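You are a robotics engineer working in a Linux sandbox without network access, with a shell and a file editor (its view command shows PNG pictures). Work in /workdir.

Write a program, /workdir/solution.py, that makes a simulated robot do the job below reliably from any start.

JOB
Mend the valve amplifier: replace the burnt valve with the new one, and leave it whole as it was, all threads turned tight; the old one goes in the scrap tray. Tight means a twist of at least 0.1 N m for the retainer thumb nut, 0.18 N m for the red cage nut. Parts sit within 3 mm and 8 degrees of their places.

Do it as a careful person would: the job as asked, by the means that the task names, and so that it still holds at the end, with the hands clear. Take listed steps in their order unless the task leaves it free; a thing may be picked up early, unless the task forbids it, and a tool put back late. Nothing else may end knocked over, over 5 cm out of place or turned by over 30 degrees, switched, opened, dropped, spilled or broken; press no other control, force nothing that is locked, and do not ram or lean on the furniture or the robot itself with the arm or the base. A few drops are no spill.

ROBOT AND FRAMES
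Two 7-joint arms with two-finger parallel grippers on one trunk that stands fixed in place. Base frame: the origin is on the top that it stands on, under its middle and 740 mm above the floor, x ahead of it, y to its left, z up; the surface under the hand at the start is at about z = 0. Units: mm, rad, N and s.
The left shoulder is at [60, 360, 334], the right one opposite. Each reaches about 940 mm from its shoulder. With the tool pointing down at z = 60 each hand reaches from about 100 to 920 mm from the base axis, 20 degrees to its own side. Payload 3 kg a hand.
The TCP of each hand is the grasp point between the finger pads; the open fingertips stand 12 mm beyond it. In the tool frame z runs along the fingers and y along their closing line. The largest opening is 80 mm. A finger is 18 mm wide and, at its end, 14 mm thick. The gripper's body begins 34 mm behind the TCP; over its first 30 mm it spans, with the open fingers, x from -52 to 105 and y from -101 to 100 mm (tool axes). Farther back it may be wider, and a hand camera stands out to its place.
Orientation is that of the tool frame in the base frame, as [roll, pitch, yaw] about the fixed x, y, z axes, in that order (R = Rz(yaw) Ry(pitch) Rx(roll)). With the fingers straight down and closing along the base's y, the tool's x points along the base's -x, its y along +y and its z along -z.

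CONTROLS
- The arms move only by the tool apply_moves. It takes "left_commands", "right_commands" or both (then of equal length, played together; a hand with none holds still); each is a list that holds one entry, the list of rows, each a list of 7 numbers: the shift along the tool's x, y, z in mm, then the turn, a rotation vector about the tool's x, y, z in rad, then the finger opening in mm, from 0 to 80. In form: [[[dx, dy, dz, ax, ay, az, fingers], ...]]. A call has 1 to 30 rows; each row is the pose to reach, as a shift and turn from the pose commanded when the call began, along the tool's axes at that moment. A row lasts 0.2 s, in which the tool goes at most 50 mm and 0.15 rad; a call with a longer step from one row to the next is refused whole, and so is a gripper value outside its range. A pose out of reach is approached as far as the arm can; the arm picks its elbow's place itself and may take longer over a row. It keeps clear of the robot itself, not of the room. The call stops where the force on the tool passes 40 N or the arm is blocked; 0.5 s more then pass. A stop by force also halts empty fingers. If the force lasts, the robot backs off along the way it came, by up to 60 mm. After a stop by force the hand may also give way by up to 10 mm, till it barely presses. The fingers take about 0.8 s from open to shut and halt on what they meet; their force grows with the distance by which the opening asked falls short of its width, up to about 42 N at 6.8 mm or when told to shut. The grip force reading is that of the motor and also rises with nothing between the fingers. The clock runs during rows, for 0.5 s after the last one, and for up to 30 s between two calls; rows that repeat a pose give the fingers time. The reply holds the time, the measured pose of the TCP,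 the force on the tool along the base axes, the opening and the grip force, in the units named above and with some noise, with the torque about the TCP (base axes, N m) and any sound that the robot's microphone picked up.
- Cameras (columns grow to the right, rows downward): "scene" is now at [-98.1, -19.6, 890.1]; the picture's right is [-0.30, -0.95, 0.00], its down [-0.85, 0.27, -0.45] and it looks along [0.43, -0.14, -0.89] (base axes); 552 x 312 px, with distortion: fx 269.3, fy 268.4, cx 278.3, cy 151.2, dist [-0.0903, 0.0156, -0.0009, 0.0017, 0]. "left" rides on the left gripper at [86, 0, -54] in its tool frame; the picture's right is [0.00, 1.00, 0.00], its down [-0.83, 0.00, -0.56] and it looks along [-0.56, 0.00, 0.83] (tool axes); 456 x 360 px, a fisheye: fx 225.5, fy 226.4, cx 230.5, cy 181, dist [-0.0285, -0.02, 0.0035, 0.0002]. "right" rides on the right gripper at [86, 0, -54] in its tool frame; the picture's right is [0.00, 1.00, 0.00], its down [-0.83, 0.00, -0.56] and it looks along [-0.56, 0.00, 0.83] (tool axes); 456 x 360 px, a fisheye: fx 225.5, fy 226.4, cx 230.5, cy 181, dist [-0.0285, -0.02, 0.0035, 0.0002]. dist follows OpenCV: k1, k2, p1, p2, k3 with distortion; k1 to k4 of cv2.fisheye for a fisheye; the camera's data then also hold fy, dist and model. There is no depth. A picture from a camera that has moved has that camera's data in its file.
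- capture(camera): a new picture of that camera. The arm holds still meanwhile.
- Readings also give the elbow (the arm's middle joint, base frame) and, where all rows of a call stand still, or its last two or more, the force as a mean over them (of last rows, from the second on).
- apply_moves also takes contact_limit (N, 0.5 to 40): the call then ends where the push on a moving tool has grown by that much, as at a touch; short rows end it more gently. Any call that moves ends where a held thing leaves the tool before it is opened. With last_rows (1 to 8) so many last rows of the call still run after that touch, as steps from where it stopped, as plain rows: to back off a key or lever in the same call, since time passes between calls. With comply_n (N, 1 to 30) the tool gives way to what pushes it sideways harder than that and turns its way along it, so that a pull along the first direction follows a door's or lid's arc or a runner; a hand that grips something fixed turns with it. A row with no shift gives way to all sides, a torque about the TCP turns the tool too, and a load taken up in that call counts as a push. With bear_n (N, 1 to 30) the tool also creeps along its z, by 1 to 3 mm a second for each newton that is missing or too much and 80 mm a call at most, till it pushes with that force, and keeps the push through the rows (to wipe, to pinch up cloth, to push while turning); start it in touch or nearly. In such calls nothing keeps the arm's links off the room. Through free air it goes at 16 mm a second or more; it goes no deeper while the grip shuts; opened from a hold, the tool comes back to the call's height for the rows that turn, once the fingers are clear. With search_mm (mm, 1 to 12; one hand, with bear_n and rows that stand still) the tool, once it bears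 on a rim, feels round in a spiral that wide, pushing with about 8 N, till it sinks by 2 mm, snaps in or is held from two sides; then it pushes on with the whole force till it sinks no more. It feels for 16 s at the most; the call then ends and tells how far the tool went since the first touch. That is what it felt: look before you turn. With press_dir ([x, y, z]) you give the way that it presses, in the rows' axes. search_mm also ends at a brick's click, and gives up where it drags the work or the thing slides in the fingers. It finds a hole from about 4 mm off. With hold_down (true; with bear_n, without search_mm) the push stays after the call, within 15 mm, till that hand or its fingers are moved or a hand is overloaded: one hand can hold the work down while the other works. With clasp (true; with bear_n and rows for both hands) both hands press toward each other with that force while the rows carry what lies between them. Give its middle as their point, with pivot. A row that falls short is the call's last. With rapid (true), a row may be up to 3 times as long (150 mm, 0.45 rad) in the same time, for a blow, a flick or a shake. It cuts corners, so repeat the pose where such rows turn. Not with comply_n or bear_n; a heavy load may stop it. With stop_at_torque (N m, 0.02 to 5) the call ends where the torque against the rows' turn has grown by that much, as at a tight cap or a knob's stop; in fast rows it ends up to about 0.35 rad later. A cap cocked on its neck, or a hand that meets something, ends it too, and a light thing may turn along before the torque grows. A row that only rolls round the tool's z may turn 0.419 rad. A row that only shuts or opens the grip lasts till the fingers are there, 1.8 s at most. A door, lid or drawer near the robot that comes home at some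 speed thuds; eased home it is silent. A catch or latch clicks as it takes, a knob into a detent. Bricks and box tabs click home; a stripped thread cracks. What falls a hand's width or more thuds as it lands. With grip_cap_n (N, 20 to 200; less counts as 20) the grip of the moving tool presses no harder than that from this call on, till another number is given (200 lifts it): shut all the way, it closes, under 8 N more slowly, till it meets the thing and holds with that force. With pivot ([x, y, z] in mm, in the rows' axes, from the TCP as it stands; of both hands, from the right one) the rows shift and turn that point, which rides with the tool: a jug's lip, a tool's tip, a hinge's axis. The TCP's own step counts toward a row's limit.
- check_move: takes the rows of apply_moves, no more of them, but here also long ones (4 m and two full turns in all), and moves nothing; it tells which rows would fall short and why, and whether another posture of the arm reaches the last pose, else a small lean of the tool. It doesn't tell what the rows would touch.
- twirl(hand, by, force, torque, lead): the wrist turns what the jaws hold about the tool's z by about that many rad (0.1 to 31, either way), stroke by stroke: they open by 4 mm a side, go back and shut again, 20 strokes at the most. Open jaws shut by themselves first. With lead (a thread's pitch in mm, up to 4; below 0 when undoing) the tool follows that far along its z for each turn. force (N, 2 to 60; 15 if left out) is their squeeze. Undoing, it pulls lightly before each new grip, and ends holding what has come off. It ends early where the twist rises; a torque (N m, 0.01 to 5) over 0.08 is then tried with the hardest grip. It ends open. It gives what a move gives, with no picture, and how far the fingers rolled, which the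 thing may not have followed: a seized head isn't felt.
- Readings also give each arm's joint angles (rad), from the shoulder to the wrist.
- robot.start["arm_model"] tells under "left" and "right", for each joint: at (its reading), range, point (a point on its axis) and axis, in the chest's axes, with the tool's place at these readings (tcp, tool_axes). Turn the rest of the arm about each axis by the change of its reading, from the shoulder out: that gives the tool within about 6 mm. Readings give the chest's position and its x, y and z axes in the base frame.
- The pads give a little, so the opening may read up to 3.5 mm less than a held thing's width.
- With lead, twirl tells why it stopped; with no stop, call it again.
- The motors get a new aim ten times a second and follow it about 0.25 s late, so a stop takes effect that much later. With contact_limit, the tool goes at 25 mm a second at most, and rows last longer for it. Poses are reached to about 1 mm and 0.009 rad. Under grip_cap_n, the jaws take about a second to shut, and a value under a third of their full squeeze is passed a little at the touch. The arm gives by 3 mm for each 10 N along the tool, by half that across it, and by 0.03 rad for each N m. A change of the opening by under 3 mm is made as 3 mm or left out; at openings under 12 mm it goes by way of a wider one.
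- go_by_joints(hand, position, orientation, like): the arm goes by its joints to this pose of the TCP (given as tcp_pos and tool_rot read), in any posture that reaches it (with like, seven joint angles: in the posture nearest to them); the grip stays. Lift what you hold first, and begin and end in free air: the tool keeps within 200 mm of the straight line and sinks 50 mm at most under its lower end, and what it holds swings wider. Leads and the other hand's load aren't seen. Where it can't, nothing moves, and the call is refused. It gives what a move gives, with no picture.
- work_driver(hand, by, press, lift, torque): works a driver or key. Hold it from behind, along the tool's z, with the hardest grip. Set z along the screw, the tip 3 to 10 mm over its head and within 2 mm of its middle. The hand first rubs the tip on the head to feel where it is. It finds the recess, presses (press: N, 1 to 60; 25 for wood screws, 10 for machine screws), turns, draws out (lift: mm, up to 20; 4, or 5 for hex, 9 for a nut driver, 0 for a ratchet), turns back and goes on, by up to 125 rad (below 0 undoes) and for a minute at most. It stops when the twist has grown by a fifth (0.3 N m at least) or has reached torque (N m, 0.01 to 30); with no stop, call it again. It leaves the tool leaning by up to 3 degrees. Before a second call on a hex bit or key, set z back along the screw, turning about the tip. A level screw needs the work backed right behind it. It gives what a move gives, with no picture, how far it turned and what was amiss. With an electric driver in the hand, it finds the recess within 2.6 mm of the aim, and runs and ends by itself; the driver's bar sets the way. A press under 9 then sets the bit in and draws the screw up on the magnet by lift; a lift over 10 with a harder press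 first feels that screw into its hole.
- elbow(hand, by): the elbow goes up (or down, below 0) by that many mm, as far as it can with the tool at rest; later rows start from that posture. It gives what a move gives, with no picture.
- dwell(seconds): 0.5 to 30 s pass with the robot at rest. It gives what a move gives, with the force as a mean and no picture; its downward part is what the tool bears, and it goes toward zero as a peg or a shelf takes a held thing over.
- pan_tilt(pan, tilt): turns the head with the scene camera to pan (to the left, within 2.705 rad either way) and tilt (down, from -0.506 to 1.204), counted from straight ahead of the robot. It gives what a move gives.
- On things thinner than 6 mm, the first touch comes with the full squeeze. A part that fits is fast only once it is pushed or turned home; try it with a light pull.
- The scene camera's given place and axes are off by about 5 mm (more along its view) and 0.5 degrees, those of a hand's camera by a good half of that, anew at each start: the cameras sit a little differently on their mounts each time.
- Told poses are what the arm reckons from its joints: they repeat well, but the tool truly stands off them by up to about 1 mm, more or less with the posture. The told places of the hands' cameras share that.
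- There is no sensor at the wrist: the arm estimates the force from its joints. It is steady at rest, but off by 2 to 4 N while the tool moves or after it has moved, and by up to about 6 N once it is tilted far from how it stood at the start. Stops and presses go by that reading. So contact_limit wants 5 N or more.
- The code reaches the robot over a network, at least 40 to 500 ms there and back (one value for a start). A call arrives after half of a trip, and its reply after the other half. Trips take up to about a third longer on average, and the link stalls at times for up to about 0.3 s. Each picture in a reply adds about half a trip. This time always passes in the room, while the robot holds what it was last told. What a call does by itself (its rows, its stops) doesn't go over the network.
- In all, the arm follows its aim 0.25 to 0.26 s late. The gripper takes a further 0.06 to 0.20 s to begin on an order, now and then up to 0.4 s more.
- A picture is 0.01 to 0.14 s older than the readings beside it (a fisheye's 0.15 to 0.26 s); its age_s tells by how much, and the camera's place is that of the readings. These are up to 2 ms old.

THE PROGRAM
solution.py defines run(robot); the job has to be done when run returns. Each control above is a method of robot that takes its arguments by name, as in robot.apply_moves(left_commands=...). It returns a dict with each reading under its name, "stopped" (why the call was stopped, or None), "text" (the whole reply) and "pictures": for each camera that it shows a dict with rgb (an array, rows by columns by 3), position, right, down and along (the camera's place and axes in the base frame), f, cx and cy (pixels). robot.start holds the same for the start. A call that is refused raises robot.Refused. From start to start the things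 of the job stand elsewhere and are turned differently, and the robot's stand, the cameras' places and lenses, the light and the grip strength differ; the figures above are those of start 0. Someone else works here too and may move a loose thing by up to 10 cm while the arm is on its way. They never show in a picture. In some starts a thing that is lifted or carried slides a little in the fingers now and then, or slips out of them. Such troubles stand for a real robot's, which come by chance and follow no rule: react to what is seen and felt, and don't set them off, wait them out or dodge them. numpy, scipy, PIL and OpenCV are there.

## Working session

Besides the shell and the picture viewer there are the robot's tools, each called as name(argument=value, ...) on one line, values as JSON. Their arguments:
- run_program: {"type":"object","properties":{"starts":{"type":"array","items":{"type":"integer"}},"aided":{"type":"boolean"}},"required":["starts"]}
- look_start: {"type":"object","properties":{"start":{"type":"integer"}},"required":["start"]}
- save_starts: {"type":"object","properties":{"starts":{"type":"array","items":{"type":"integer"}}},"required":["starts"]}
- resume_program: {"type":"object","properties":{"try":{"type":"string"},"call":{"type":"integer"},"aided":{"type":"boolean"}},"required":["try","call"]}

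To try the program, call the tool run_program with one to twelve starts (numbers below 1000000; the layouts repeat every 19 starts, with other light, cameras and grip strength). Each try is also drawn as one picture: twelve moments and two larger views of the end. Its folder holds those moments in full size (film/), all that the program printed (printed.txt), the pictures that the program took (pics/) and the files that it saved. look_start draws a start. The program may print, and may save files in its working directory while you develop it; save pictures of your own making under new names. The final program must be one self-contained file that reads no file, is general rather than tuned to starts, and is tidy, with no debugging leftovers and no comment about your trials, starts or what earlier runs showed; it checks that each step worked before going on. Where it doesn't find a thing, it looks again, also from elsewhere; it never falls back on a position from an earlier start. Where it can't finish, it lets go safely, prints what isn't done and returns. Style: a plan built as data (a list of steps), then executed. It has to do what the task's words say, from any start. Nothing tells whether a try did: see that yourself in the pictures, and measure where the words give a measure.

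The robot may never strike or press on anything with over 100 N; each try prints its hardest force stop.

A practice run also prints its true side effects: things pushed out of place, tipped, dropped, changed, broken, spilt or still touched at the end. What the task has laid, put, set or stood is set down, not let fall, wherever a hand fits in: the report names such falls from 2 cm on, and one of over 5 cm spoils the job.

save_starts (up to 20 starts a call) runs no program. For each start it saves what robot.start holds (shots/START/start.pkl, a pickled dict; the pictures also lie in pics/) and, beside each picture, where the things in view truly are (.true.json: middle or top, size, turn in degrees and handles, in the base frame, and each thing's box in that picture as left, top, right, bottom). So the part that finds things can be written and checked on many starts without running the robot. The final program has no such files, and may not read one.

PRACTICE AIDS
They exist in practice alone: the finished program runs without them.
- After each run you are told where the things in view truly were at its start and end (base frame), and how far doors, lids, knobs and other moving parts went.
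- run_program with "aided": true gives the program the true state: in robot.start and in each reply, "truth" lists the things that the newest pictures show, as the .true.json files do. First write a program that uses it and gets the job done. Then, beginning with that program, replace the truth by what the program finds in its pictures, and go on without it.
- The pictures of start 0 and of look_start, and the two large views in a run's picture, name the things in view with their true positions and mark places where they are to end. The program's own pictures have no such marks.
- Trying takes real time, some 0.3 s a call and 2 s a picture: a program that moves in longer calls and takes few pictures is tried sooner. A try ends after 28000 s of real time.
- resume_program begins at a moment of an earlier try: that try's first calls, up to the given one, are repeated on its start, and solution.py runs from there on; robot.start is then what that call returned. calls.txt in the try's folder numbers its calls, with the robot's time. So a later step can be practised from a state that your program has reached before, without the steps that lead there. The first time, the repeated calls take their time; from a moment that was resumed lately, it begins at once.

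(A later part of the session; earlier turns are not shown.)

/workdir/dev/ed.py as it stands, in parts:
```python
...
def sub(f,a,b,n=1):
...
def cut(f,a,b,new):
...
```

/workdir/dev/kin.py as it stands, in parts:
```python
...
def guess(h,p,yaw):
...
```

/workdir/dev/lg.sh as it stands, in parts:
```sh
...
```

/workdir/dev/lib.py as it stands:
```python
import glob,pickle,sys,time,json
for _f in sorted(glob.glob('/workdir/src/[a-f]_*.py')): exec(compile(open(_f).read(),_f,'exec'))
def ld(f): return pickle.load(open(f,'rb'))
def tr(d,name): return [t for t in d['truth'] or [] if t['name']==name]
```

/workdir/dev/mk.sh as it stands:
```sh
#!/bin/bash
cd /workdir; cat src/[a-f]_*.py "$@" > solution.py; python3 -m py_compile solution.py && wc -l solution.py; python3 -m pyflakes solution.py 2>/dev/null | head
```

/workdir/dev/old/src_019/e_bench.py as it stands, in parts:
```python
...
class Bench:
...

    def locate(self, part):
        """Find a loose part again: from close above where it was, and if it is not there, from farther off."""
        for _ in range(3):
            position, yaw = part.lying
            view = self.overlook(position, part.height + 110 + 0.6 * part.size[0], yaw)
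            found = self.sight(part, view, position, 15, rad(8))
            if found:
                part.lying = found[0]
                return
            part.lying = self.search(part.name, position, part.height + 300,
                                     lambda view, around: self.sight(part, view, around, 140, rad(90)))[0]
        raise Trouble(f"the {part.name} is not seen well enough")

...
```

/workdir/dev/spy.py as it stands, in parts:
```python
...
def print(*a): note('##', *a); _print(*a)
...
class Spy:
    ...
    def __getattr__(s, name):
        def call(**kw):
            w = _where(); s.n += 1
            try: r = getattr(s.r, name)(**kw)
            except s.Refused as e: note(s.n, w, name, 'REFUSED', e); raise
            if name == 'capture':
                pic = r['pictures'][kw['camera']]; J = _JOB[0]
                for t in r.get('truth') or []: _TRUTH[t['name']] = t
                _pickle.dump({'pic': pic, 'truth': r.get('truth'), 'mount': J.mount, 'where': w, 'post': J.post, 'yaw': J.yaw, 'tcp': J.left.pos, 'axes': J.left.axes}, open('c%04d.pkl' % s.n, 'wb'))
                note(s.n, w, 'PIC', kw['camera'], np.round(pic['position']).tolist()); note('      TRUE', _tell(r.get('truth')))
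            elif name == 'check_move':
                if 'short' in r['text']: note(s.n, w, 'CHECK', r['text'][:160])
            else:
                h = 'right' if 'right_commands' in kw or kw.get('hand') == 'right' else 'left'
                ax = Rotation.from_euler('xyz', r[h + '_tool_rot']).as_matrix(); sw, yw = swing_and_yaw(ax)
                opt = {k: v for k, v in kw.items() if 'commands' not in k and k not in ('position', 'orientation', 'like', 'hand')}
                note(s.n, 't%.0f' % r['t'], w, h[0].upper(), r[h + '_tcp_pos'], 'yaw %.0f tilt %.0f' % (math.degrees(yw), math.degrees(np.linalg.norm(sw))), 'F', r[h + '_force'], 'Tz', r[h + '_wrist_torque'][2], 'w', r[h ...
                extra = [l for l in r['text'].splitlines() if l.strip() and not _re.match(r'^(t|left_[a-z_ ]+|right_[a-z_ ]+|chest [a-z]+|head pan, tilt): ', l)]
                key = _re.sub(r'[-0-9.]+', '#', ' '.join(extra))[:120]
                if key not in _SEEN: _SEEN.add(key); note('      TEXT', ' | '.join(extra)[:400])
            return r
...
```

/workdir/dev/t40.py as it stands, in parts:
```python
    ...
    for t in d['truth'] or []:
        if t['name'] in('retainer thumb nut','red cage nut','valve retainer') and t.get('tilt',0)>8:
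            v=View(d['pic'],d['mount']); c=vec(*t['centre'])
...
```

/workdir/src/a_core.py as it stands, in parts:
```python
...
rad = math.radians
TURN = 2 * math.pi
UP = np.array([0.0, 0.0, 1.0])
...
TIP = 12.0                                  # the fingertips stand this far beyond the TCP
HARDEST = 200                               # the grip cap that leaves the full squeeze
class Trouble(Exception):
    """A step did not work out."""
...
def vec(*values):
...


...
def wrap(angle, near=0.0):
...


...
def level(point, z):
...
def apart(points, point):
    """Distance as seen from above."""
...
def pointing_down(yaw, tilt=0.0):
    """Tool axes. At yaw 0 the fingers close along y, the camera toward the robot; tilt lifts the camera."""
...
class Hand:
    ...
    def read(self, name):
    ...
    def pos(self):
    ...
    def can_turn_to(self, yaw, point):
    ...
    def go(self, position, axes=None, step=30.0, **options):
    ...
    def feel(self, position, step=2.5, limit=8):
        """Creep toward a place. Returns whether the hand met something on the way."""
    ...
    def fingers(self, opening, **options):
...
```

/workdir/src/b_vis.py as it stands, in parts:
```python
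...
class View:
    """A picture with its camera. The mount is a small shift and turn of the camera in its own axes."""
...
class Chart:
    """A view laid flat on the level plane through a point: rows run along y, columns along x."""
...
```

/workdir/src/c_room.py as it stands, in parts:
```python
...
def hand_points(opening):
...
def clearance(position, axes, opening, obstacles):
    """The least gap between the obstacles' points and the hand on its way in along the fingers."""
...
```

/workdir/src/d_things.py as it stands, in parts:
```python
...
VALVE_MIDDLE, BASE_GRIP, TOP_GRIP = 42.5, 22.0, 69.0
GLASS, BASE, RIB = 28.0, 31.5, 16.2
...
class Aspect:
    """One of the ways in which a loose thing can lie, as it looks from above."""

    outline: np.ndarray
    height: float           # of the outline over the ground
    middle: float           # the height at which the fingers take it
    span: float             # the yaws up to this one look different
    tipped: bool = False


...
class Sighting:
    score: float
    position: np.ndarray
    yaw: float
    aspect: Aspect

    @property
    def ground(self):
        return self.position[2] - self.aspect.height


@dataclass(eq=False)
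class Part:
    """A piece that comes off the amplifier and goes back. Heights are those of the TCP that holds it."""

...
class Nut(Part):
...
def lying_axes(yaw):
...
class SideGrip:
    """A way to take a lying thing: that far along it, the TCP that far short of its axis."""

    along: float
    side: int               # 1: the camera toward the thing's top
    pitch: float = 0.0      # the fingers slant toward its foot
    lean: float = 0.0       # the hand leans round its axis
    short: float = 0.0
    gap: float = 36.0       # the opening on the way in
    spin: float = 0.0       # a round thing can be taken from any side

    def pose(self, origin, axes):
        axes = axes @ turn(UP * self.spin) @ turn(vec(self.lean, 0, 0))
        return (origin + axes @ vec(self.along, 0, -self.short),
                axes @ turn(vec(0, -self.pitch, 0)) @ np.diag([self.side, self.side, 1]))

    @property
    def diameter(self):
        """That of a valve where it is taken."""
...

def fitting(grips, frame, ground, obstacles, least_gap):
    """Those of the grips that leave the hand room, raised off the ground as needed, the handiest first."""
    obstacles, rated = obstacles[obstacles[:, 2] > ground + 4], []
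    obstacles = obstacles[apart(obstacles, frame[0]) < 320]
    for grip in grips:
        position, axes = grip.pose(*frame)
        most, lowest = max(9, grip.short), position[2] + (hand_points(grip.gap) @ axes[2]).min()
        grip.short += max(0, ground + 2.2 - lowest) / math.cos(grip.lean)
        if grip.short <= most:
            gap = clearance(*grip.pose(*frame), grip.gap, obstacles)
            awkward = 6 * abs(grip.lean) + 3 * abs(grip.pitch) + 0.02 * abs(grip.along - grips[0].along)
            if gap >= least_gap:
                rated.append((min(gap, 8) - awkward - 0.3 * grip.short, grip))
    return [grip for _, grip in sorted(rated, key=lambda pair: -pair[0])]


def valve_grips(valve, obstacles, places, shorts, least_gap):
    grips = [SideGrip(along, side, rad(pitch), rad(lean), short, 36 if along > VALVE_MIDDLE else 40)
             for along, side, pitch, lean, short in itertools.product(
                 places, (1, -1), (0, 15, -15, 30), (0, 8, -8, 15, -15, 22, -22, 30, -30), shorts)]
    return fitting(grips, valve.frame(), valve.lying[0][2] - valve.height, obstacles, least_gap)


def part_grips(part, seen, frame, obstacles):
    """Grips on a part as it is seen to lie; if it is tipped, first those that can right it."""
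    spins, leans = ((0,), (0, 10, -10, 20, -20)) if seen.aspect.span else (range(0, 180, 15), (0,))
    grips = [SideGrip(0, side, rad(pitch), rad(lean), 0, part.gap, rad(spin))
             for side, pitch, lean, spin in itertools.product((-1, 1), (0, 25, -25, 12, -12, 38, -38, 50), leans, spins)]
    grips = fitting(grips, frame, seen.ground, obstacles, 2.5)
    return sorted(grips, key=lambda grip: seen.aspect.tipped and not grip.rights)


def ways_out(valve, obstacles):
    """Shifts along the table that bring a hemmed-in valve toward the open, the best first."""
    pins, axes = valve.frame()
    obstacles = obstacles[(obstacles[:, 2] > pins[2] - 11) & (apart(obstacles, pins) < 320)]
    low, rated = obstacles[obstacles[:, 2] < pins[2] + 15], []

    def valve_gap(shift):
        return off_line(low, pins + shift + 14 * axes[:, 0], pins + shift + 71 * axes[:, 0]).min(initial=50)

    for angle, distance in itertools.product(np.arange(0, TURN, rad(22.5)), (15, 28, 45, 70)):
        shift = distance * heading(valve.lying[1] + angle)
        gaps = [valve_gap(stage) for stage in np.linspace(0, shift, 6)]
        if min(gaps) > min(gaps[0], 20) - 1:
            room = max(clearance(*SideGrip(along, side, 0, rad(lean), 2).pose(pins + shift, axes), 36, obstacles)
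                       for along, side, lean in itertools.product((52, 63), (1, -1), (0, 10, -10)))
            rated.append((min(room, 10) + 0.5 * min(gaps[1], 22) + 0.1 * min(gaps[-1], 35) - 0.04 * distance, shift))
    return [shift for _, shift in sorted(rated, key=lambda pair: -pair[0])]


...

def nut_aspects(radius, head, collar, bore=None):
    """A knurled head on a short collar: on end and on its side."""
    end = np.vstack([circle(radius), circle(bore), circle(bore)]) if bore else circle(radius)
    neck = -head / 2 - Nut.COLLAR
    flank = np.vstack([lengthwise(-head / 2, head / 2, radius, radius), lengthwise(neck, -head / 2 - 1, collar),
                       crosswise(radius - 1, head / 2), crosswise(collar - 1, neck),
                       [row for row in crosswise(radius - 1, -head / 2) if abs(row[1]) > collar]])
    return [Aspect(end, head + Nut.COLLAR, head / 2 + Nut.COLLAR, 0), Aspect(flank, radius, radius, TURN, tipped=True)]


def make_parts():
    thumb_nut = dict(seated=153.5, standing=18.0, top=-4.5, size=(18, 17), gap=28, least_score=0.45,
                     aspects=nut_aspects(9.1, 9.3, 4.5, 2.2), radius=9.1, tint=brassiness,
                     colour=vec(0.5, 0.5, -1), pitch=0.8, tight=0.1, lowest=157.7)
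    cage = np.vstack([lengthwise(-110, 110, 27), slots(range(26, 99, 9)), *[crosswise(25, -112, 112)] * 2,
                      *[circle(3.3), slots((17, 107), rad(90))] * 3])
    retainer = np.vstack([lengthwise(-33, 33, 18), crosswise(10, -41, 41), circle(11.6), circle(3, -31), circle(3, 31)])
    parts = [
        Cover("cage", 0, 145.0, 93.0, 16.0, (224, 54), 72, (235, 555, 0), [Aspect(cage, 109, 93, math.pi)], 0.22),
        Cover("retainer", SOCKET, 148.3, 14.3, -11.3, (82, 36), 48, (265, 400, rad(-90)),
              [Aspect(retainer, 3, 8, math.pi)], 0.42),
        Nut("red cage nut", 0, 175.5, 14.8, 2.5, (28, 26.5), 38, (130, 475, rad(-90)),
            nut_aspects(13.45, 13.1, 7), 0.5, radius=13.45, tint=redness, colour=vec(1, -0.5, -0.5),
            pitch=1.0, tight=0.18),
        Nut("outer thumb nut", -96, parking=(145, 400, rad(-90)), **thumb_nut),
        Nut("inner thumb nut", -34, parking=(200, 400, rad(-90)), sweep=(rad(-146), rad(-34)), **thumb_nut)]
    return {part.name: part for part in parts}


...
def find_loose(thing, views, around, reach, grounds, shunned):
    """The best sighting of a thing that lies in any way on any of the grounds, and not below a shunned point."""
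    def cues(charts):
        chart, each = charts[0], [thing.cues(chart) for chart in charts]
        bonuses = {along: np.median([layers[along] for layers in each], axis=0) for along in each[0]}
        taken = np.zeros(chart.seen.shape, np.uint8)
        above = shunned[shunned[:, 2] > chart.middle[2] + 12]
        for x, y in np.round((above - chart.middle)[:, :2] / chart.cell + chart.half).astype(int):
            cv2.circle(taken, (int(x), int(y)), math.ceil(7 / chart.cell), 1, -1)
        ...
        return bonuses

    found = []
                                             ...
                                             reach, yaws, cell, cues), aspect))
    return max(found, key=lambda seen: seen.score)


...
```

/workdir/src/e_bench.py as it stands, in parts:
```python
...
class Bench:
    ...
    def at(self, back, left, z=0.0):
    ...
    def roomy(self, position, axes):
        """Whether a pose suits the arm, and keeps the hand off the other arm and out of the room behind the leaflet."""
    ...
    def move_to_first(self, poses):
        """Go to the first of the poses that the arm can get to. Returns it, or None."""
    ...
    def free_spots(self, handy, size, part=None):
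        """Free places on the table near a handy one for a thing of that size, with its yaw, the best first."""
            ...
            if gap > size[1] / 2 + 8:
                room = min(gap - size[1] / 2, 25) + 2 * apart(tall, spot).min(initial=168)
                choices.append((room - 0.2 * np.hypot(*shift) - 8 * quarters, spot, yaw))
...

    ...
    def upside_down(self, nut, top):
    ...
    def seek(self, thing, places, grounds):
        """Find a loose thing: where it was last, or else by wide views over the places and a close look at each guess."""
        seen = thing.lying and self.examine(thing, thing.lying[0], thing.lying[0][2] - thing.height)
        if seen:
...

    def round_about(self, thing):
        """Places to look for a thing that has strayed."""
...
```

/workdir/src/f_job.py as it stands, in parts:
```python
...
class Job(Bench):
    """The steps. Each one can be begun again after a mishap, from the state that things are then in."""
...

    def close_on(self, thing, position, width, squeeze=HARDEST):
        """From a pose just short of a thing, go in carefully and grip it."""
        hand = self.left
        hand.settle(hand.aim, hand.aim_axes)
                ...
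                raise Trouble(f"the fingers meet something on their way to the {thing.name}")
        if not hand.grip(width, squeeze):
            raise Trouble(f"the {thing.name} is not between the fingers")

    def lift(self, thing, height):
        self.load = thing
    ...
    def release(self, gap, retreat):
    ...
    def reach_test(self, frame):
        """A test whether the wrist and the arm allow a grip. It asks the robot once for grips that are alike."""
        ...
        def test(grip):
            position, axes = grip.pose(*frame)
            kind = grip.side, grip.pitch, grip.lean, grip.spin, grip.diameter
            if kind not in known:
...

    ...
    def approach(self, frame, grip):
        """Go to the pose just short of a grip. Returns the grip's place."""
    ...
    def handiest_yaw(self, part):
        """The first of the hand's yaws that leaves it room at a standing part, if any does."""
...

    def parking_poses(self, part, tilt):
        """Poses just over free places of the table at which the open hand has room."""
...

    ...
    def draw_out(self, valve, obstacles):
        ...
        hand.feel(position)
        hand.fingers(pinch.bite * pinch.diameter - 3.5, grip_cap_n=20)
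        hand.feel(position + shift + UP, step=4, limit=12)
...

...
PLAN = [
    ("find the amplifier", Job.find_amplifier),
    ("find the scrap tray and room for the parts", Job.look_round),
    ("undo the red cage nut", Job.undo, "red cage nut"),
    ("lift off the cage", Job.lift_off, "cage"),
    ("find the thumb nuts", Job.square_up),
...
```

View /workdir/runs/028_start26/film.png

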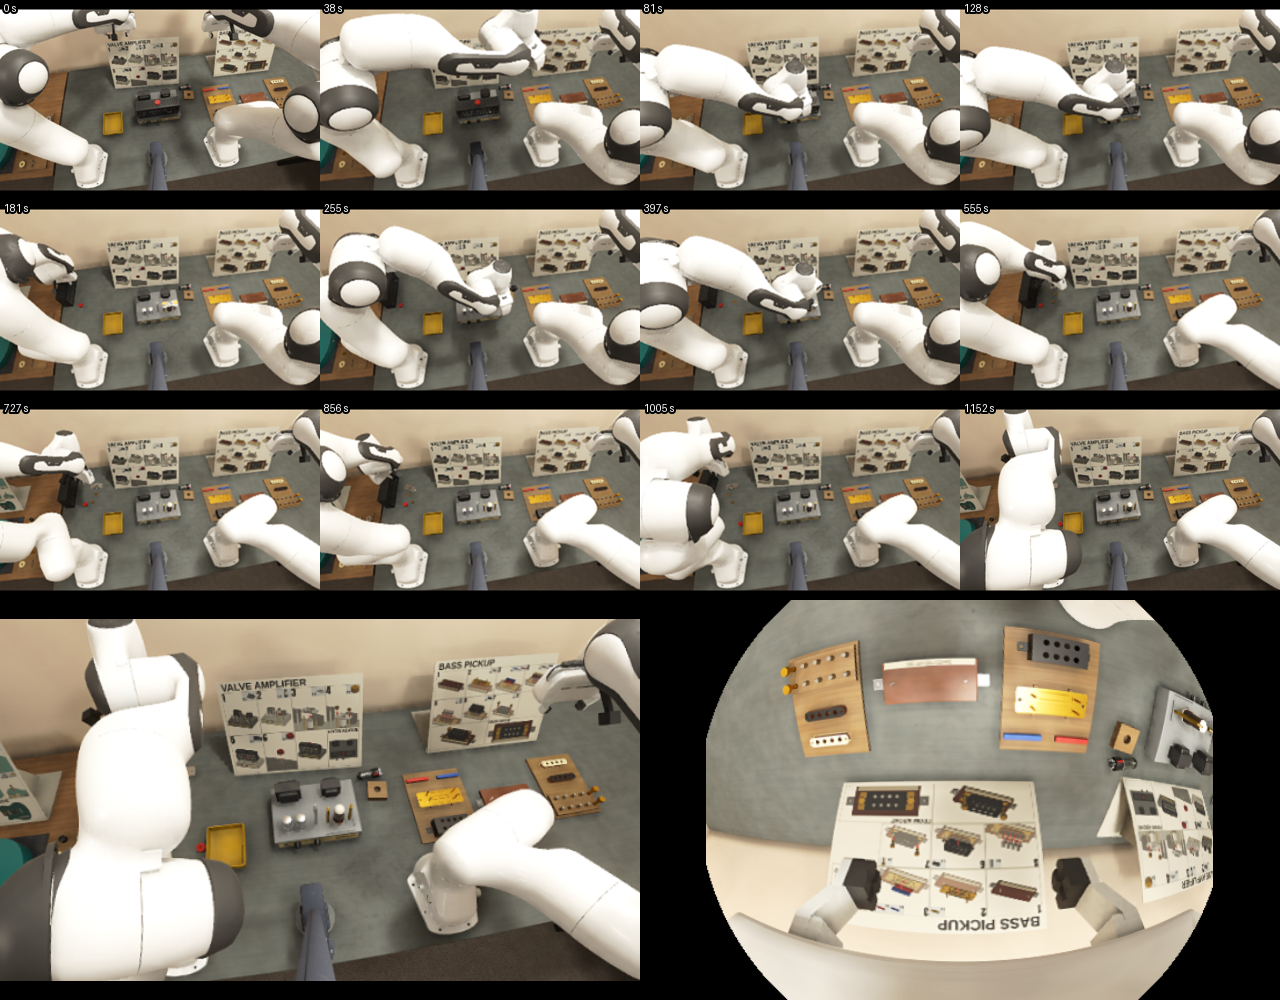

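```bash
cd /workdir; dev/lg.sh 028_start26 373 398 | grep "PIC\|  >"; cat > dev/t41.py <<'EOF'
exec(open('/workdir/dev/lib.py').read())
from PIL import Image
CASES=[('019_start20',(328,331,334),(388,321,10)),('019_start21',(327,330,333),(399,212,8)),('019_start26',(361,393,408),(373,134,8)),
 ('028_start26',(377,380,383),(405,414,9)),('022_start26',(531,534,558),(253,-116,144))]
if __name__=='__main__':
  rows=[]
  for run,ns,c in CASES:
    row=[]
    for n in ns:
        fs=sorted(glob.glob('/workdir/runs/%s/c*.pkl'%run),key=lambda f:abs(int(f[-8:-4])-n))
        d=ld(fs[0]); v=View(d['pic'],d['mount']); row.append(Chart(v,vec(*c),22,0.2).rgb.astype(np.uint8))
    rows.append(np.vstack(row))
  Image.fromarray(np.hstack(rows)).save('/tmp/a.png')
EOF
python3 dev/t41.py
```

```text
377 trial.tip_drop.locate.retrieve.seek.examine.views_round.ov PIC left [394.0 437.0 147.0]
380 trial.tip_drop.locate.retrieve.seek.examine.views_round.ov PIC left [393.0 388.0 148.0]
383 trial.tip_drop.locate.retrieve.seek.examine.views_round.ov PIC left [406.0 413.0 147.0]
   > find_loose ('outer thumb nut' 40 (0.66) [404.6 413.9 9.1] 6 'aspect' 1 'ground' 0.0)
   > find_loose ('outer thumb nut' 4 (0.68) [405.0 413.9 9.1] 5 'aspect' 1 'ground' 0.0)
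388 trial.tip_drop.locate.retrieve.seek.examine.views_round.ov PIC left [394.0 437.0 148.0]
391 trial.tip_drop.locate.retrieve.seek.examine.views_round.ov PIC left [393.0 389.0 146.0]
394 trial.tip_drop.locate.retrieve.seek.examine.views_round.ov PIC left [405.0 413.0 147.0]
   > find_loose ('outer thumb nut' 40 (0.66) [404.5 413.6 9.1] 5 'aspect' 1 'ground' 0.0)
   > find_loose ('outer thumb nut' 4 (0.68) [405.0 413.8 9.1] 4 'aspect' 1 'ground' 0.0)
397 trial.truth_of PIC left [407.0 406.0 176.0]
```

View /tmp/a.png

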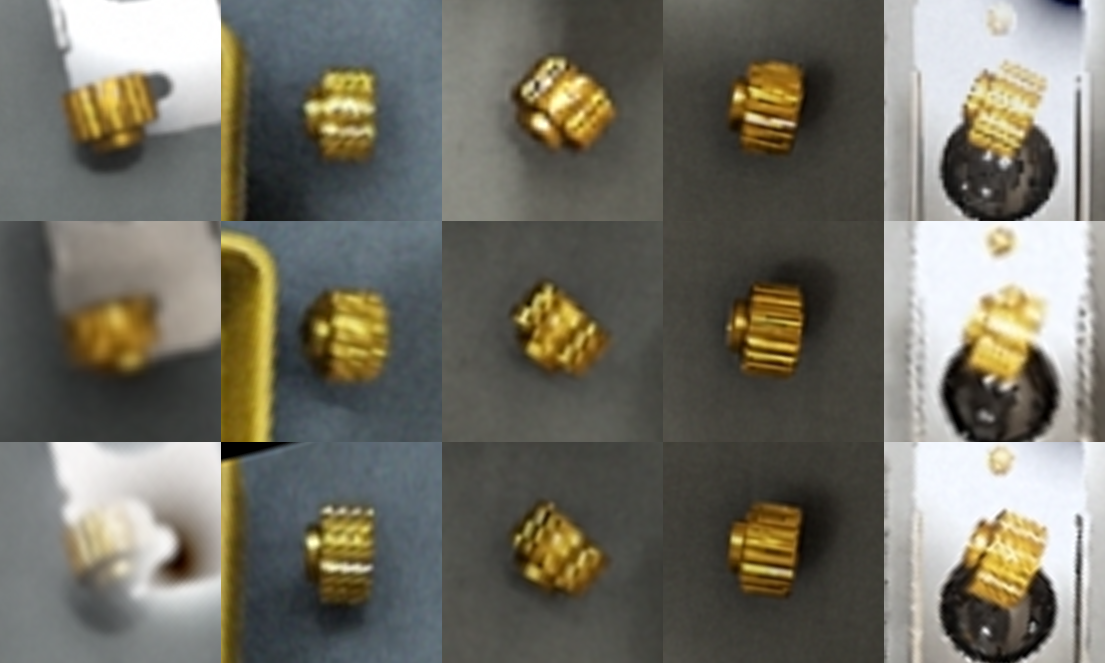

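```bash
cd /workdir; cat dev/ed.py; cat > /tmp/e.py <<'EOF'
exec(open('/workdir/dev/ed.py').read())
sub(D,'''    span: float             # the yaws up to this one look different
    tipped: bool = False
''','''    span: float             # the yaws up to this one look different
    rightings: tuple = ()   # unless it is upright: the grips that tip it on toward that
''')
sub(D,'''    spin: float = 0.0       # a round thing can be taken from any side
''','''    width: float = GLASS    # of what is then between the fingers
    spin: float = 0.0       # a round thing can be taken from any side
    tip: float = 0.0        # how far the hand is to raise the thing's top before it sets it down
''')
cut(D,'''    @property
    def diameter(self):''','''def fitting(''','''    @property
    def bite(self):
        """The share of a round thing's width that lies between the ends of the fingers."""
        above_axis = self.short - TIP * math.cos(self.pitch) - 9 * abs(math.sin(self.pitch))
        return math.sqrt(1 - min(1, max(0, 2 * above_axis / self.width)) ** 2)


''')
sub(D,'''most, lowest = max(9, grip.short)''','''most, lowest = max(10.5, grip.short)''')
sub(D,'''short, 36 if along > VALVE_MIDDLE else 40)''','''short, *((36, GLASS) if along > VALVE_MIDDLE else (40, BASE)))''')
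cut(D,'''def part_grips(''','''def ways_out(''','''def part_grips(part, seen, frame, obstacles):
    """Grips on a part as it is seen to lie: first those that right it, then those that only move it."""
    span, holds = seen.aspect.span, dict(gap=part.gap, width=part.size[1])
    righting = [replace(grip, spin=spin, **holds) for grip in seen.aspect.rightings
                for spin in np.arange(0, TURN, span or rad(20))]
    spins, leans = ((0,), (0, 10, -10, 20, -20)) if span else (range(0, 180, 15), (0,))
    plain = [SideGrip(0, side, rad(pitch), rad(lean), spin=rad(spin), **holds)
             for side, pitch, lean, spin in itertools.product((-1, 1), (0, 25, -25, 12, -12, 38, -38), leans, spins)]
    if span == TURN:    # a nut on its side can also be taken by its ends
        plain += [replace(grip, spin=rad(90), width=part.height) for grip in plain]
    return [grip for grips in (righting, plain) for grip in fitting(grips, frame, seen.ground, obstacles, 2.5)]


''')
sub(D,'''def nut_aspects(''','''NUT_RIGHTINGS = SideGrip(0, 1, rad(25), tip=rad(75)), SideGrip(0, -1, rad(50), tip=rad(75))


def nut_aspects(''')
sub(D,'''    return [Aspect(end, head + Nut.COLLAR, head / 2 + Nut.COLLAR, 0), Aspect(flank, radius, radius, TURN, tipped=True)]''',
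'''    return [Aspect(end, head + Nut.COLLAR, head / 2 + Nut.COLLAR, 0),
            Aspect(flank, radius, radius, TURN, NUT_RIGHTINGS)]''')
sub(D,'''    parts = [
''','''    on_its_lugs = Aspect(retainer, 10, 8, math.pi, (SideGrip(22, -1, rad(50), tip=rad(100)),))
    parts = [
''')
sub(D,'''[Aspect(retainer, 3, 8, math.pi)], 0.42)''','''[Aspect(retainer, 3, 8, math.pi), on_its_lugs], 0.42)''')
sub(F,'grip.spin, grip.diameter','grip.spin, grip.width')
sub(F,'pinch.bite * pinch.diameter','pinch.bite * pinch.width')
cut(F,'''    def parking_poses(''','''    def locate(self''','''    def parking_poses(self, part, height, tilt):
        """Poses just over free places of the table at which the open hand has room, for a stray part crosswise too."""
        obstacles, spots = self.obstacles(but=part), self.free_spots(part.parking, part.size, part)
        for (least, crosswise_too), (spot, yaw) in itertools.product(((12, part.astray), (4, False)), spots):
            position, axes = level(spot, height), pointing_down(yaw, tilt)
            if (self.left.can_turn_to(yaw, spot) and self.roomy(position, axes)
                    and all(clearance(position, turned, part.gap, obstacles) > least
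                            for turned in [axes] + crosswise_too * [pointing_down(yaw + rad(90))])):
                yield position + UP * 25, axes

    def park(self, part, tilt=0.0):
        """Set the part in the hand down on the table. If it hangs on end, the hand stays higher."""
        hand, leeway = self.left, 8 if part.astray else 0
        body = hand_points(part.gap)
        lowest = 1 - (body[body[:, 2] < 0] @ pointing_down(0, tilt)[2]).min()
        height = max(part.standing, lowest)
        for _ in range(3):
            if not self.move_to_first(self.parking_poses(part, height, tilt)):
                break
            spot = level(hand.aim, max(lowest, height - 1.5 - leeway))
            hand.feel(spot)
            if hand.pos[2] < height + 12 + leeway:
                part.lying = level(spot, part.height), hand.yaw
                self.release(part.gap, part.top + 25 + 3 * leeway)
                return
            self.room[apart(self.table.points, spot) < 40] = 0
        raise Trouble(f"there is no free place for the {part.name}")

    def retrieve(self, part):
        """Find a part that has strayed. Unless it sits in its place or stands in the open, set it down anew."""
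        seen = self.seek(part, self.round_about(part), self.GROUNDS)
        yaw = part.lying[1]
        if isinstance(part, Cover):
            yaw += wrap(2 * (seen.yaw - yaw)) / 2
        elif not seen.aspect.rightings and self.upside_down(part, seen.position):
            seen.aspect = replace(seen.aspect, rightings=NUT_RIGHTINGS)
        part.lying = level(seen.position, seen.ground + part.height), yaw
        if not seen.aspect.rightings:
            if apart(seen.position, self.at(0, part.seat)) < 4 and -4 < seen.ground + part.standing - part.seated < 10:
                part.lying, part.astray = None, False
                return
            if seen.ground < 2 and self.handiest_yaw(part) is not None:
                part.astray = False
                return
        frame = level(seen.position, seen.ground + seen.aspect.middle), lying_axes(seen.yaw)
        grip = next(filter(self.reach_test(frame), part_grips(part, seen, frame, self.obstacles(but=part))), None)
        if not grip:
            raise Trouble(f"there is no room for the fingers at the {part.name}")
        self.close_on(part, self.approach(frame, grip), grip.width)
        self.lift(part, 30)
        self.park(part, grip.side * (grip.tip - grip.pitch))

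''')
sub(Eb,'''room = min(gap - size[1] / 2, 25) +''','''room = min(gap - size[1] / 2, 60 if part and part.astray else 25) +''')
sub(Eb,'''"""Find a loose thing: where it was last, or else by wide views over the places and a close look at each guess."""''','''"""Find a loose thing: where it was last, or else by wide views of the places and close looks at the guesses."""''')
EOF
python3 /tmp/e.py; grep -n "tipped\|\.rights\|diameter" src/*; grep -n "def shape" -A10 src/e_bench.py
```

```text
A,B,C,D,Eb,F=['/workdir/src/'+x for x in ('a_core.py','b_vis.py','c_room.py','d_things.py','e_bench.py','f_job.py')]
def sub(f,a,b,n=1):
    s=open(f).read(); assert s.count(a)>=1,(f,a); assert n==0 or s.count(a)==n,(f,a,s.count(a)); open(f,'w').write(s.replace(a,b))
def cut(f,a,b,new):
    s=open(f).read(); i=s.index(a); j=s.index(b,i+1); open(f,'w').write(s[:i]+new+s[j:])
40:    def shape(self):
41-        """The left hand and its load, as points in the tool's axes."""
42-        if isinstance(self.load, Part):
43-            load = [self.load.underside]
44-        elif self.load:
45-            load = [plate(-60, 60, 0, 0, 45) if self.side_grip else plate(0, 0, 0, 0, TOP_GRIP)]
46-        else:
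47-            load = []
48-        return np.vstack([hand_points(self.left.opening), *load])
49-
50-    def floor(self):
```

```bash
cd /workdir; cat > /tmp/e.py <<'EOF'
exec(open('/workdir/dev/ed.py').read())
sub(F,'''            yaw += wrap(2 * (seen.yaw - yaw)) / 2
''','''            yaw += wrap(2 * (seen.yaw - yaw)) / 2
            if seen.ground > 2:     # only on the table does its height tell which way up it is
                seen.aspect = part.aspects[0]
''')
sub(F,'''        self.close_on(part, self.approach(frame, grip), grip.width)
''','''        self.close_on(part, self.approach(frame, grip), grip.width, deeper=7 * (seen.ground > 2))
''')
sub(F,'''    def close_on(self, thing, position, width, squeeze=HARDEST):
        """From a pose just short of a thing, go in carefully and grip it."""
''','''    def close_on(self, thing, position, width, squeeze=HARDEST, deeper=0.0):
        """From a pose just short of a thing, go in carefully and grip it; deeper down, if the ground allows."""
''')
sub(F,'''        if not hand.grip(width, squeeze):
            raise Trouble(f"the {thing.name} is not between the fingers")

    def lift''','''        if deeper and hand.feel(position - UP * deeper, limit=6):
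            hand.go(hand.pos + UP * 1.5)
        if not hand.grip(width, squeeze):
            raise Trouble(f"the {thing.name} is not between the fingers")

    def lift''')
EOF
python3 /tmp/e.py
cat > dev/t42.py <<'EOF'
exec(open('/workdir/dev/lib.py').read())
import re
P=make_parts(); R=P['retainer']
for log in sorted(glob.glob('/workdir/runs/02[0-9]_*/log.txt')):
    pics=[]
    for l in open(log):
        if ' PIC ' in l: pics.append(int(l.split()[0]))
        m=re.match(r"   > find_loose \('retainer', (4|40), np.float64\((.*?)\), \[(.*?)\].*ground', (.*)\)",l) or re.match(r"   > find_loose \('retainer', (4|40), \(?(.*?)\)?, \[(.*?)\].*ground', (.*)\)",l)
        if m and m[1]=='40':
            ds=[ld(log[:-7]+'c%04d.pkl'%n) for n in pics[-3:]]; vs=[View(d['pic'],d['mount']) for d in ds]
            c=vec(*eval(m[3])); out=[]
            for a in R.aspects:
                R2=replace(R,aspects=[a]); s=find_loose(R2,vs,c,4,[0],np.zeros((0,3))); out.append(round(s.score,2))
            print(log[14:-8],pics[-1],m[2],m[3],m[4],out,[(t['centre'],t['tilt']) for t in tr(ds[-1],'valve retainer')])
EOF
python3 dev/t42.py
```

```text
028_start26 229 0.55 504.9, 386.6, 3.0 0.0 [np.float64(0.48), np.float64(0.65)] [([505.0, 386.0, 5.0], 180)]
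028_start26 253 0.68 519.9, 376.1, 3.0 0.0 [np.float64(0.61), np.float64(0.76)] []
```

```bash
cd /workdir; grep -n "find_loose ('retainer" runs/02[0-4]*/log.txt | cut -c1-160 | head; cat > dev/t42.py <<'EOF'
exec(open('/workdir/dev/lib.py').read())
P=make_parts(); R=P['retainer']
for run in sorted(glob.glob('/workdir/runs/02[0-4]_*')):
    ds=[ld(f) for f in sorted(glob.glob(run+'/c*.pkl'))]
    ds=[d for d in ds if ('locate' in d['where'] or 'retrieve' in d['where']) and tr(d,'valve retainer')]
    groups={}
    for d in ds:
        t=tr(d,'valve retainer')[0]; c=vec(*t['centre']); v=View(d['pic'],d['mount'])
        if c[2]<6 and apart(v.eye,c)<50 and v.eye[2]<270: groups.setdefault(tuple(c),[]).append(v)
    for c,vs in groups.items():
        if len(vs)>1: print(run[14:],c,len(vs),[round(float(find_loose(replace(R,aspects=[a]),vs[:3],vec(*c),4,[0],np.zeros((0,3))).score),2) for a in R.aspects],[int(v.eye[2]) for v in vs[:3]])
EOF
python3 dev/t42.py
```

```text
runs/020_start27/log.txt:461:   > find_loose ('retainer', 18, np.float64(0.16), [598.1, 427.0, 3.0], 92, 'aspect', 0, 'ground', 0.0)
runs/020_start27/log.txt:471:   > find_loose ('retainer', 150, np.float64(0.63), [633.0, 403.9, 3.0], 89, 'aspect', 0, 'ground', 0.0)
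runs/020_start27/log.txt:516:   > find_loose ('retainer', 18, np.float64(0.71), [633.7, 402.2, 3.0], 89, 'aspect', 0, 'ground', 0.0)
runs/020_start27/log.txt:586:   > find_loose ('retainer', 18, np.float64(0.67), [572.7, 447.4, 3.0], 90, 'aspect', 0, 'ground', 0.0)
runs/022_start28/log.txt:473:   > find_loose ('retainer', 18, np.float64(0.69), [584.9, 395.6, 3.0], 90, 'aspect', 0, 'ground', 0.0)
runs/022_start32/log.txt:285:   > find_loose ('retainer', 18, np.float64(0.48), [525.0, 556.5, 3.0], 90, 'aspect', 0, 'ground', 0.0)
runs/024_start34/log.txt:435:   > find_loose ('retainer', 18, np.float64(0.18), [575.1, 389.7, 3.0], 91, 'aspect', 0, 'ground', 0.0)
runs/024_start34/log.txt:445:   > find_loose ('retainer', 150, np.float64(0.46), [574.6, 441.5, 3.0], 89, 'aspect', 0, 'ground', 0.0)
runs/024_start34/log.txt:455:   > find_loose ('retainer', 18, np.float64(0.67), [574.7, 441.9, 3.0], 90, 'aspect', 0, 'ground', 0.0)
020_start21 (np.float64(571.0), np.float64(458.0), np.float64(5.0)) 2 [0.55, 0.54] [222, 228]
020_start23 (np.float64(564.0), np.float64(349.0), np.float64(5.0)) 2 [0.49, 0.48] [219, 222]
020_start25 (np.float64(569.0), np.float64(347.0), np.float64(5.0)) 2 [0.75, 0.76] [163, 163]
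020_start27 (np.float64(572.0), np.float64(446.0), np.float64(5.0)) 6 [0.67, 0.61] [165, 164, 204]
020_start27 (np.float64(632.0), np.float64(402.0), np.float64(5.0)) 4 [0.71, 0.7] [202, 202, 202]
020_start30 (np.float64(519.0), np.float64(346.0), np.float64(5.0)) 2 [0.58, 0.57] [220, 219]
020_start32 (np.float64(523.0), np.float64(557.0), np.float64(5.0)) 2 [0.52, 0.53] [224, 224]
022_start23 (np.float64(566.0), np.float64(349.0), np.float64(5.0)) 2 [0.5, 0.48] [217, 219]
022_start26 (np.float64(519.0), np.float64(334.0), np.float64(5.0)) 2 [0.52, 0.51] [220, 220]
022_start27 (np.float64(576.0), np.float64(443.0), np.float64(5.0)) 2 [0.73, 0.67] [165, 167]
022_start28 (np.float64(585.0), np.float64(397.0), np.float64(5.0)) 2 [0.71, 0.7] [161, 163]
022_start28 (np.float64(584.0), np.float64(397.0), np.float64(5.0)) 4 [0.69, 0.6] [200, 200, 200]
022_start31 (np.float64(568.0), np.float64(395.0), np.float64(5.0)) 2 [0.7, 0.67] [161, 161]
022_start32 (np.float64(525.0), np.float64(556.0), np.float64(5.0)) 5 [0.48, 0.45] [264, 264, 263]
022_start34 (np.float64(572.0), np.float64(396.0), np.float64(5.0)) 2 [0.68, 0.66] [160, 160]
024_start23 (np.float64(566.0), np.float64(349.0), np.float64(5.0)) 2 [0.49, 0.47] [218, 219]
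024_start26 (np.float64(520.0), np.float64(346.0), np.float64(5.0)) 2 [0.58, 0.55] [221, 222]
024_start28 (np.float64(575.0), np.float64(394.0), np.float64(5.0)) 2 [0.74, 0.68] [160, 160]
024_start34 (np.float64(569.0), np.float64(383.0), np.float64(5.0)) 2 [0.68, 0.65] [159, 158]
024_start34 (np.float64(575.0), np.float64(443.0), np.float64(5.0)) 4 [0.68, 0.62] [196, 196, 196]
```

```bash
cd /workdir; cat > /tmp/e.py <<'EOF'
exec(open('/workdir/dev/ed.py').read())
sub(D,'''that tip it on toward that
''','''that tip it on toward that
    handicap: float = 0.0   # the lead that it needs over another aspect
''')
sub(D,'''tip=rad(100)),))''','''tip=rad(100)),), 0.06)''')
sub(D,'''    return max(found, key=lambda seen: seen.score)''','''    return max(found, key=lambda seen: seen.score - seen.aspect.handicap)''')
EOF
python3 /tmp/e.py
cat > dev/x7a.py <<'EOF'
def found(self,name,x,y):
    p=self.parts[name]; p.lying=(vec(x,y,p.height),rad(90)); p.astray=True
def again(self,name): self.locate(self.parts[name])
def setup(self):
    found(self,'inner thumb nut',455,391); found(self,'outer thumb nut',405,414); found(self,'red cage nut',244,306); found(self,'retainer',520,376)
PLAN[:]=[('resume',resume,'/workdir/runs/024_start26/s0257.pkl'),('setup',setup),
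 ('t',trial,again,'inner thumb nut'),
 ('t',trial,again,'outer thumb nut'),
 ('t',trial,again,'retainer'),
 ('t',trial,again,'red cage nut'),
 ('end',Job.draw_back)]
EOF
dev/mk.sh dev/spy.py dev/x7.py dev/x7a.py
```

```text
1959 solution.py
```

resume_program(try="028_start26", call=655, aided=true)

```text
start 26: the program ran to its end; ended at 3011 s after 1016 calls; force stops 3, the hardest at 42 N; side effects: none; picture: runs/029_start26/film.png
truly, at the start (base frame, mm): valve cage middle [254.0, -38.0, 107.0], turned -90.0 degrees; new valve middle [414.0, -234.0, 15.0], turned 7.0 degrees; red cage nut middle [254.0, -38.0, 170.0], turned -90.0 degrees; scrap top [232.0, 230.0, 4.0], turned -91.0 degrees; leaflet middle [561.0, 2.0, 133.0], turned -93.0 degrees; red bar magnet middle [371.0, -383.0, 13.0], turned -90.0 degrees; blue bar magnet middle [371.0, -487.0, 13.0], turned -90.0 degrees; brass base plate middle [298.0, -435.0, 31.0], turned -90.0 degrees; valve holding block middle [353.0, -245.0, 11.0], turned -99.0 degrees; cover board middle [281.0, -435.0, 8.0], turned -90.0 degrees; valve amplifier middle [299.0, -40.0, 87.0], turned -90.0 degrees
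truly, at the end (base frame, mm): valve retainer middle [521.0, 346.0, 5.0], turned 180.0 degrees; valve cage middle [490.0, 519.0, 55.0], turned -8.0 degrees; new valve middle [414.0, -234.0, 15.0], turned 7.0 degrees; retainer thumb nut middle [435.0, 306.0, 7.0], turned 39.0 degrees; retainer thumb nut middle [384.0, 355.0, 7.0], turned 16.0 degrees; red cage nut middle [404.0, 345.0, 11.0], turned 146.0 degrees; burnt valve middle [429.0, 385.0, 15.0], turned -3.0 degrees; scrap top [232.0, 230.0, 4.0], turned -91.0 degrees; scrap tray middle [232.0, 230.0, 15.0], turned -91.0 degrees; blue bar magnet middle [371.0, -487.0, 13.0], turned -90.0 degrees; leaflet middle [570.0, -660.0, 133.0], turned -90.0 degrees; brass base plate middle [298.0, -435.0, 31.0], turned -90.0 degrees; pickup cover middle [198.0, -435.0, 25.0], turned -90.0 degrees; cover board middle [281.0, -435.0, 8.0], turned -90.0 degrees; red bar magnet middle [371.0, -383.0, 13.0], turned -90.0 degrees
truly, parts that move: valve amplifier volume knob turns from 0 (shut) to 300 (open) degrees: 0 at the start, 0 to 0 on the way, 0 at the end; valve amplifier tone knob turns from 0 (shut) to 300 (open) degrees: 0 at the start, 0 to 0 on the way, 0 at the end
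Mishap: the fingers meet something on their way to the inner thumb nut.
Mishap: the inner thumb nut does not come to stand in the open.
Mishap: the fingers meet something on their way to the inner thumb nut.
Mishap: the fingers meet something on their way to the inner thumb nut.
RESULT again inner thumb nut () False calls 1 223 believed [414.3, 334.7, 13.5] true [([411.0, 343.0, 25.0], 90, -179), ([395.0, 366.0, 8.0], 43, 149)]
RESULT again outer thumb nut () True calls 224 266 believed [385.3, 277.4, 13.5] true [([411.0, 343.0, 25.0], 90, -179), ([384.0, 278.0, 7.0], 0, 113)]
RESULT again retainer () True calls 267 305 believed [521.8, 346.3, 3.0] true [([521.0, 346.0, 5.0], 0, 180)]
Mishap: the red cage nut is not found.
Mishap: the red cage nut does not come to stand in the open.
Mishap: stopped in row 9 (left hand): the force on the tool passed its limit at 40 N (the readings are from after the stop); the commanded pose is now the measured one.
Mishap while freeing the hands: stopped in row 8 (left hand): the force on the tool passed its limit at 42 N (the readings are from after the stop); the commanded pose is now the measured one.
Mishap: the fingers meet something on their way to the red cage nut.
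RESULT again red cage nut () False calls 306 1014 believed [407.1, 359.0, 17.3] true [([404.0, 345.0, 11.0], 32, 146)]
The amplifier is mended.
```

```bash
cd /workdir; cat > dev/sh.sh <<'EOF'
#!/bin/bash
# sh.sh run from to : only decisions, touches and grips
/workdir/dev/lg.sh $1 $2 $3 400 | grep -E "^   >|^##|STOP|grip.fingers|park.feel|close_on.feel|TRIAL" | grep -v TEXT | sed -E 's/trial\.[a-z_]+\.//; s/locate\.retrieve\./R./; s/ Tz -?[0-9.]+//; s/find_loose //; s/.aspect. /a/; s/.ground. /g/; s/ thumb nut//; s/ cage nut//' | cut -c1-${4:-150}
EOF
chmod +x dev/sh.sh; dev/sh.sh 029_start26 1 223
```

```text
TRIAL again inner ()
   > ('inner' 40 (0.95) [451.2 392.7 13.5] 1 a0 g0.0)
   > ('inner' 4 (0.9) [451.2 392.7 13.5] 3 a0 g0.0)
   > sightings ('inner' [[448.2 392.3 13.5]])
   > shows_collar True
   > approach (0 1 25 0 (8.7) 100)
19 t1185 R.close_on.feel L [451.3 392.6 17.0] yaw 83 tilt 25 F [-0.4 -0.8 1.5] w 27.9 0.0 CL8  
20 t1186 R.close_on.grip.fingers L [451.2 392.4 17.1] yaw 83 tilt 25 F [-0.4 -0.9 1.3] w 16.5 39.1 cap200  
25 t1199 R.park.feel L [410.9 331.5 31.8] yaw -90 tilt 50 F [-0.3 0.0 4.7] w 15.9 39.0 CL8 STOP row 7 touch
   > ('inner' 40 (0.66) [398.3 361.5 13.5] 1 a0 g0.0)
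   > ('inner' 4 (0.64) [398.1 361.7 13.5] 3 a0 g0.0)
   > sightings ('inner' [[395.8 364.0 13.5]])
   > shows_collar False
   > sightings ('inner' [])
   > ('inner' 40 (0.54) [412.1 338.6 13.5] 5 a0 g0.0)
   > ('inner' 4 (0.45) [412.3 338.6 9.1] 94 a1 g0.0)
   > approach (0 1 0 0 (5.1) 0)
57 t1247 R.close_on.feel L [411.9 338.1 29.6] yaw -86 F [-0.3 -0.6 1.6] w 27.9 0.3 CL8 STOP row 6 touch
58 t1248 R.close_on L [412.0 338.8 29.2] yaw -86 F [-1.5 -1.1 1.9] w 27.9 0.8 CL6 STOP row 2 touch
## Mishap: the fingers meet something on their way to the inner.
   > ('inner' 40 (0.66) [398.4 361.4 13.5] 0 a0 g0.0)
   > ('inner' 4 (0.62) [398.2 361.6 13.5] 2 a0 g0.0)
   > sightings ('inner' [[395.8 364.2 13.5]])
   > shows_collar False
   > sightings ('inner' [])
   > ('inner' 40 (0.53) [398.4 361.5 13.5] 0 a0 g0.0)
   > ('inner' 4 (0.47) [398.4 361.4 13.5] 0 a0 g0.0)
   > sightings ('inner' [[396.1 363.6 13.5]])
   > shows_collar False
   > sightings ('inner' [])
   > ('inner' 40 (0.55) [398.2 361.1 13.5] 4 a0 g0.0)
   > ('inner' 4 (0.5) [398.2 361.2 13.5] 1 a0 g0.0)
   > sightings ('inner' [[396.3 364.0 13.5]])
   > shows_collar False
   > sightings ('inner' [])
   > ('inner' 40 (0.53) [398.3 361.3 13.5] -1 a0 g0.0)
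   > ('inner' 4 (0.47) [398.3 361.4 13.5] 1 a0 g0.0)
   > sightings ('inner' [[396.0 364.1 13.5]])
   > shows_collar False
   > sightings ('inner' [])
## Mishap: the inner does not come to stand in the open.
   > ('inner' 40 (0.52) [398.4 360.9 13.5] 4 a0 g0.0)
   > ('inner' 4 (0.49) [398.3 361.2 13.5] -3 a0 g0.0)
   > sightings ('inner' [[397.1 364.0 13.5] [414.1 355.9 13.5]])
   > shows_collar False
   > sightings ('inner' [])
   > ('inner' 40 (0.55) [398.4 361.1 13.5] 0 a0 g0.0)
   > ('inner' 4 (0.48) [398.4 361.2 13.5] 1 a0 g0.0)
   > sightings ('inner' [[396.6 364.3 13.5] [413.8 356.0 13.5]])
   > shows_collar False
   > sightings ('inner' [])
   > ('inner' 40 (0.54) [414.0 341.1 9.1] 81 a1 g0.0)
   > ('inner' 4 (0.5) [415.7 339.9 9.1] 101 a1 g0.0)
   > approach (0 1 0 0 (5.1) 0)
168 t1410 R.close_on.feel L [415.4 339.7 29.2] yaw -79 F [-0.9 -1.2 1.7] w 27.9 0.1 CL8 STOP row 6 touch
169 t1412 R.close_on L [415.9 339.8 29.2] yaw -79 F [-1.1 -0.9 0.8] w 27.9 0.3 CL6 STOP row 2 touch
## Mishap: the fingers meet something on their way to the inner.
   > ('inner' 40 (0.67) [398.5 361.2 13.5] 4 a0 g0.0)
   > ('inner' 4 (0.63) [398.3 361.4 13.5] 4 a0 g0.0)
   > sightings ('inner' [[397.9 364.3 13.5] [415.2 355.5 13.5]])
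   > shows_collar False
   > sightings ('inner' [])
   > ('inner' 40 (0.54) [398.2 361.2 13.5] 4 a0 g0.0)
   > ('inner' 4 (0.48) [398.2 361.3 13.5] 0 a0 g0.0)
   > sightings ('inner' [[398.0 364.2 13.5] [414.0 355.5 13.5]])
   > shows_collar False
   > sightings ('inner' [])
   > ('inner' 40 (0.54) [414.1 339.6 13.5] 0 a0 g0.0)
   > ('inner' 4 (0.5) [414.3 334.7 9.1] 176 a1 g0.0)
   > approach (0 1 0 0 (5.1) 0)
220 t1482 R.close_on.feel L [414.6 335.3 29.2] yaw -4 F [-2.0 -1.8 0.4] w 27.9 0.1 CL8 STOP row 6 touch
221 t1484 R.close_on L [414.6 335.3 29.1] yaw -4 F [-1.7 -0.8 1.8] w 27.9 0.2 CL6 STOP row 3 touch
## Mishap: the fingers meet something on their way to the inner.
```

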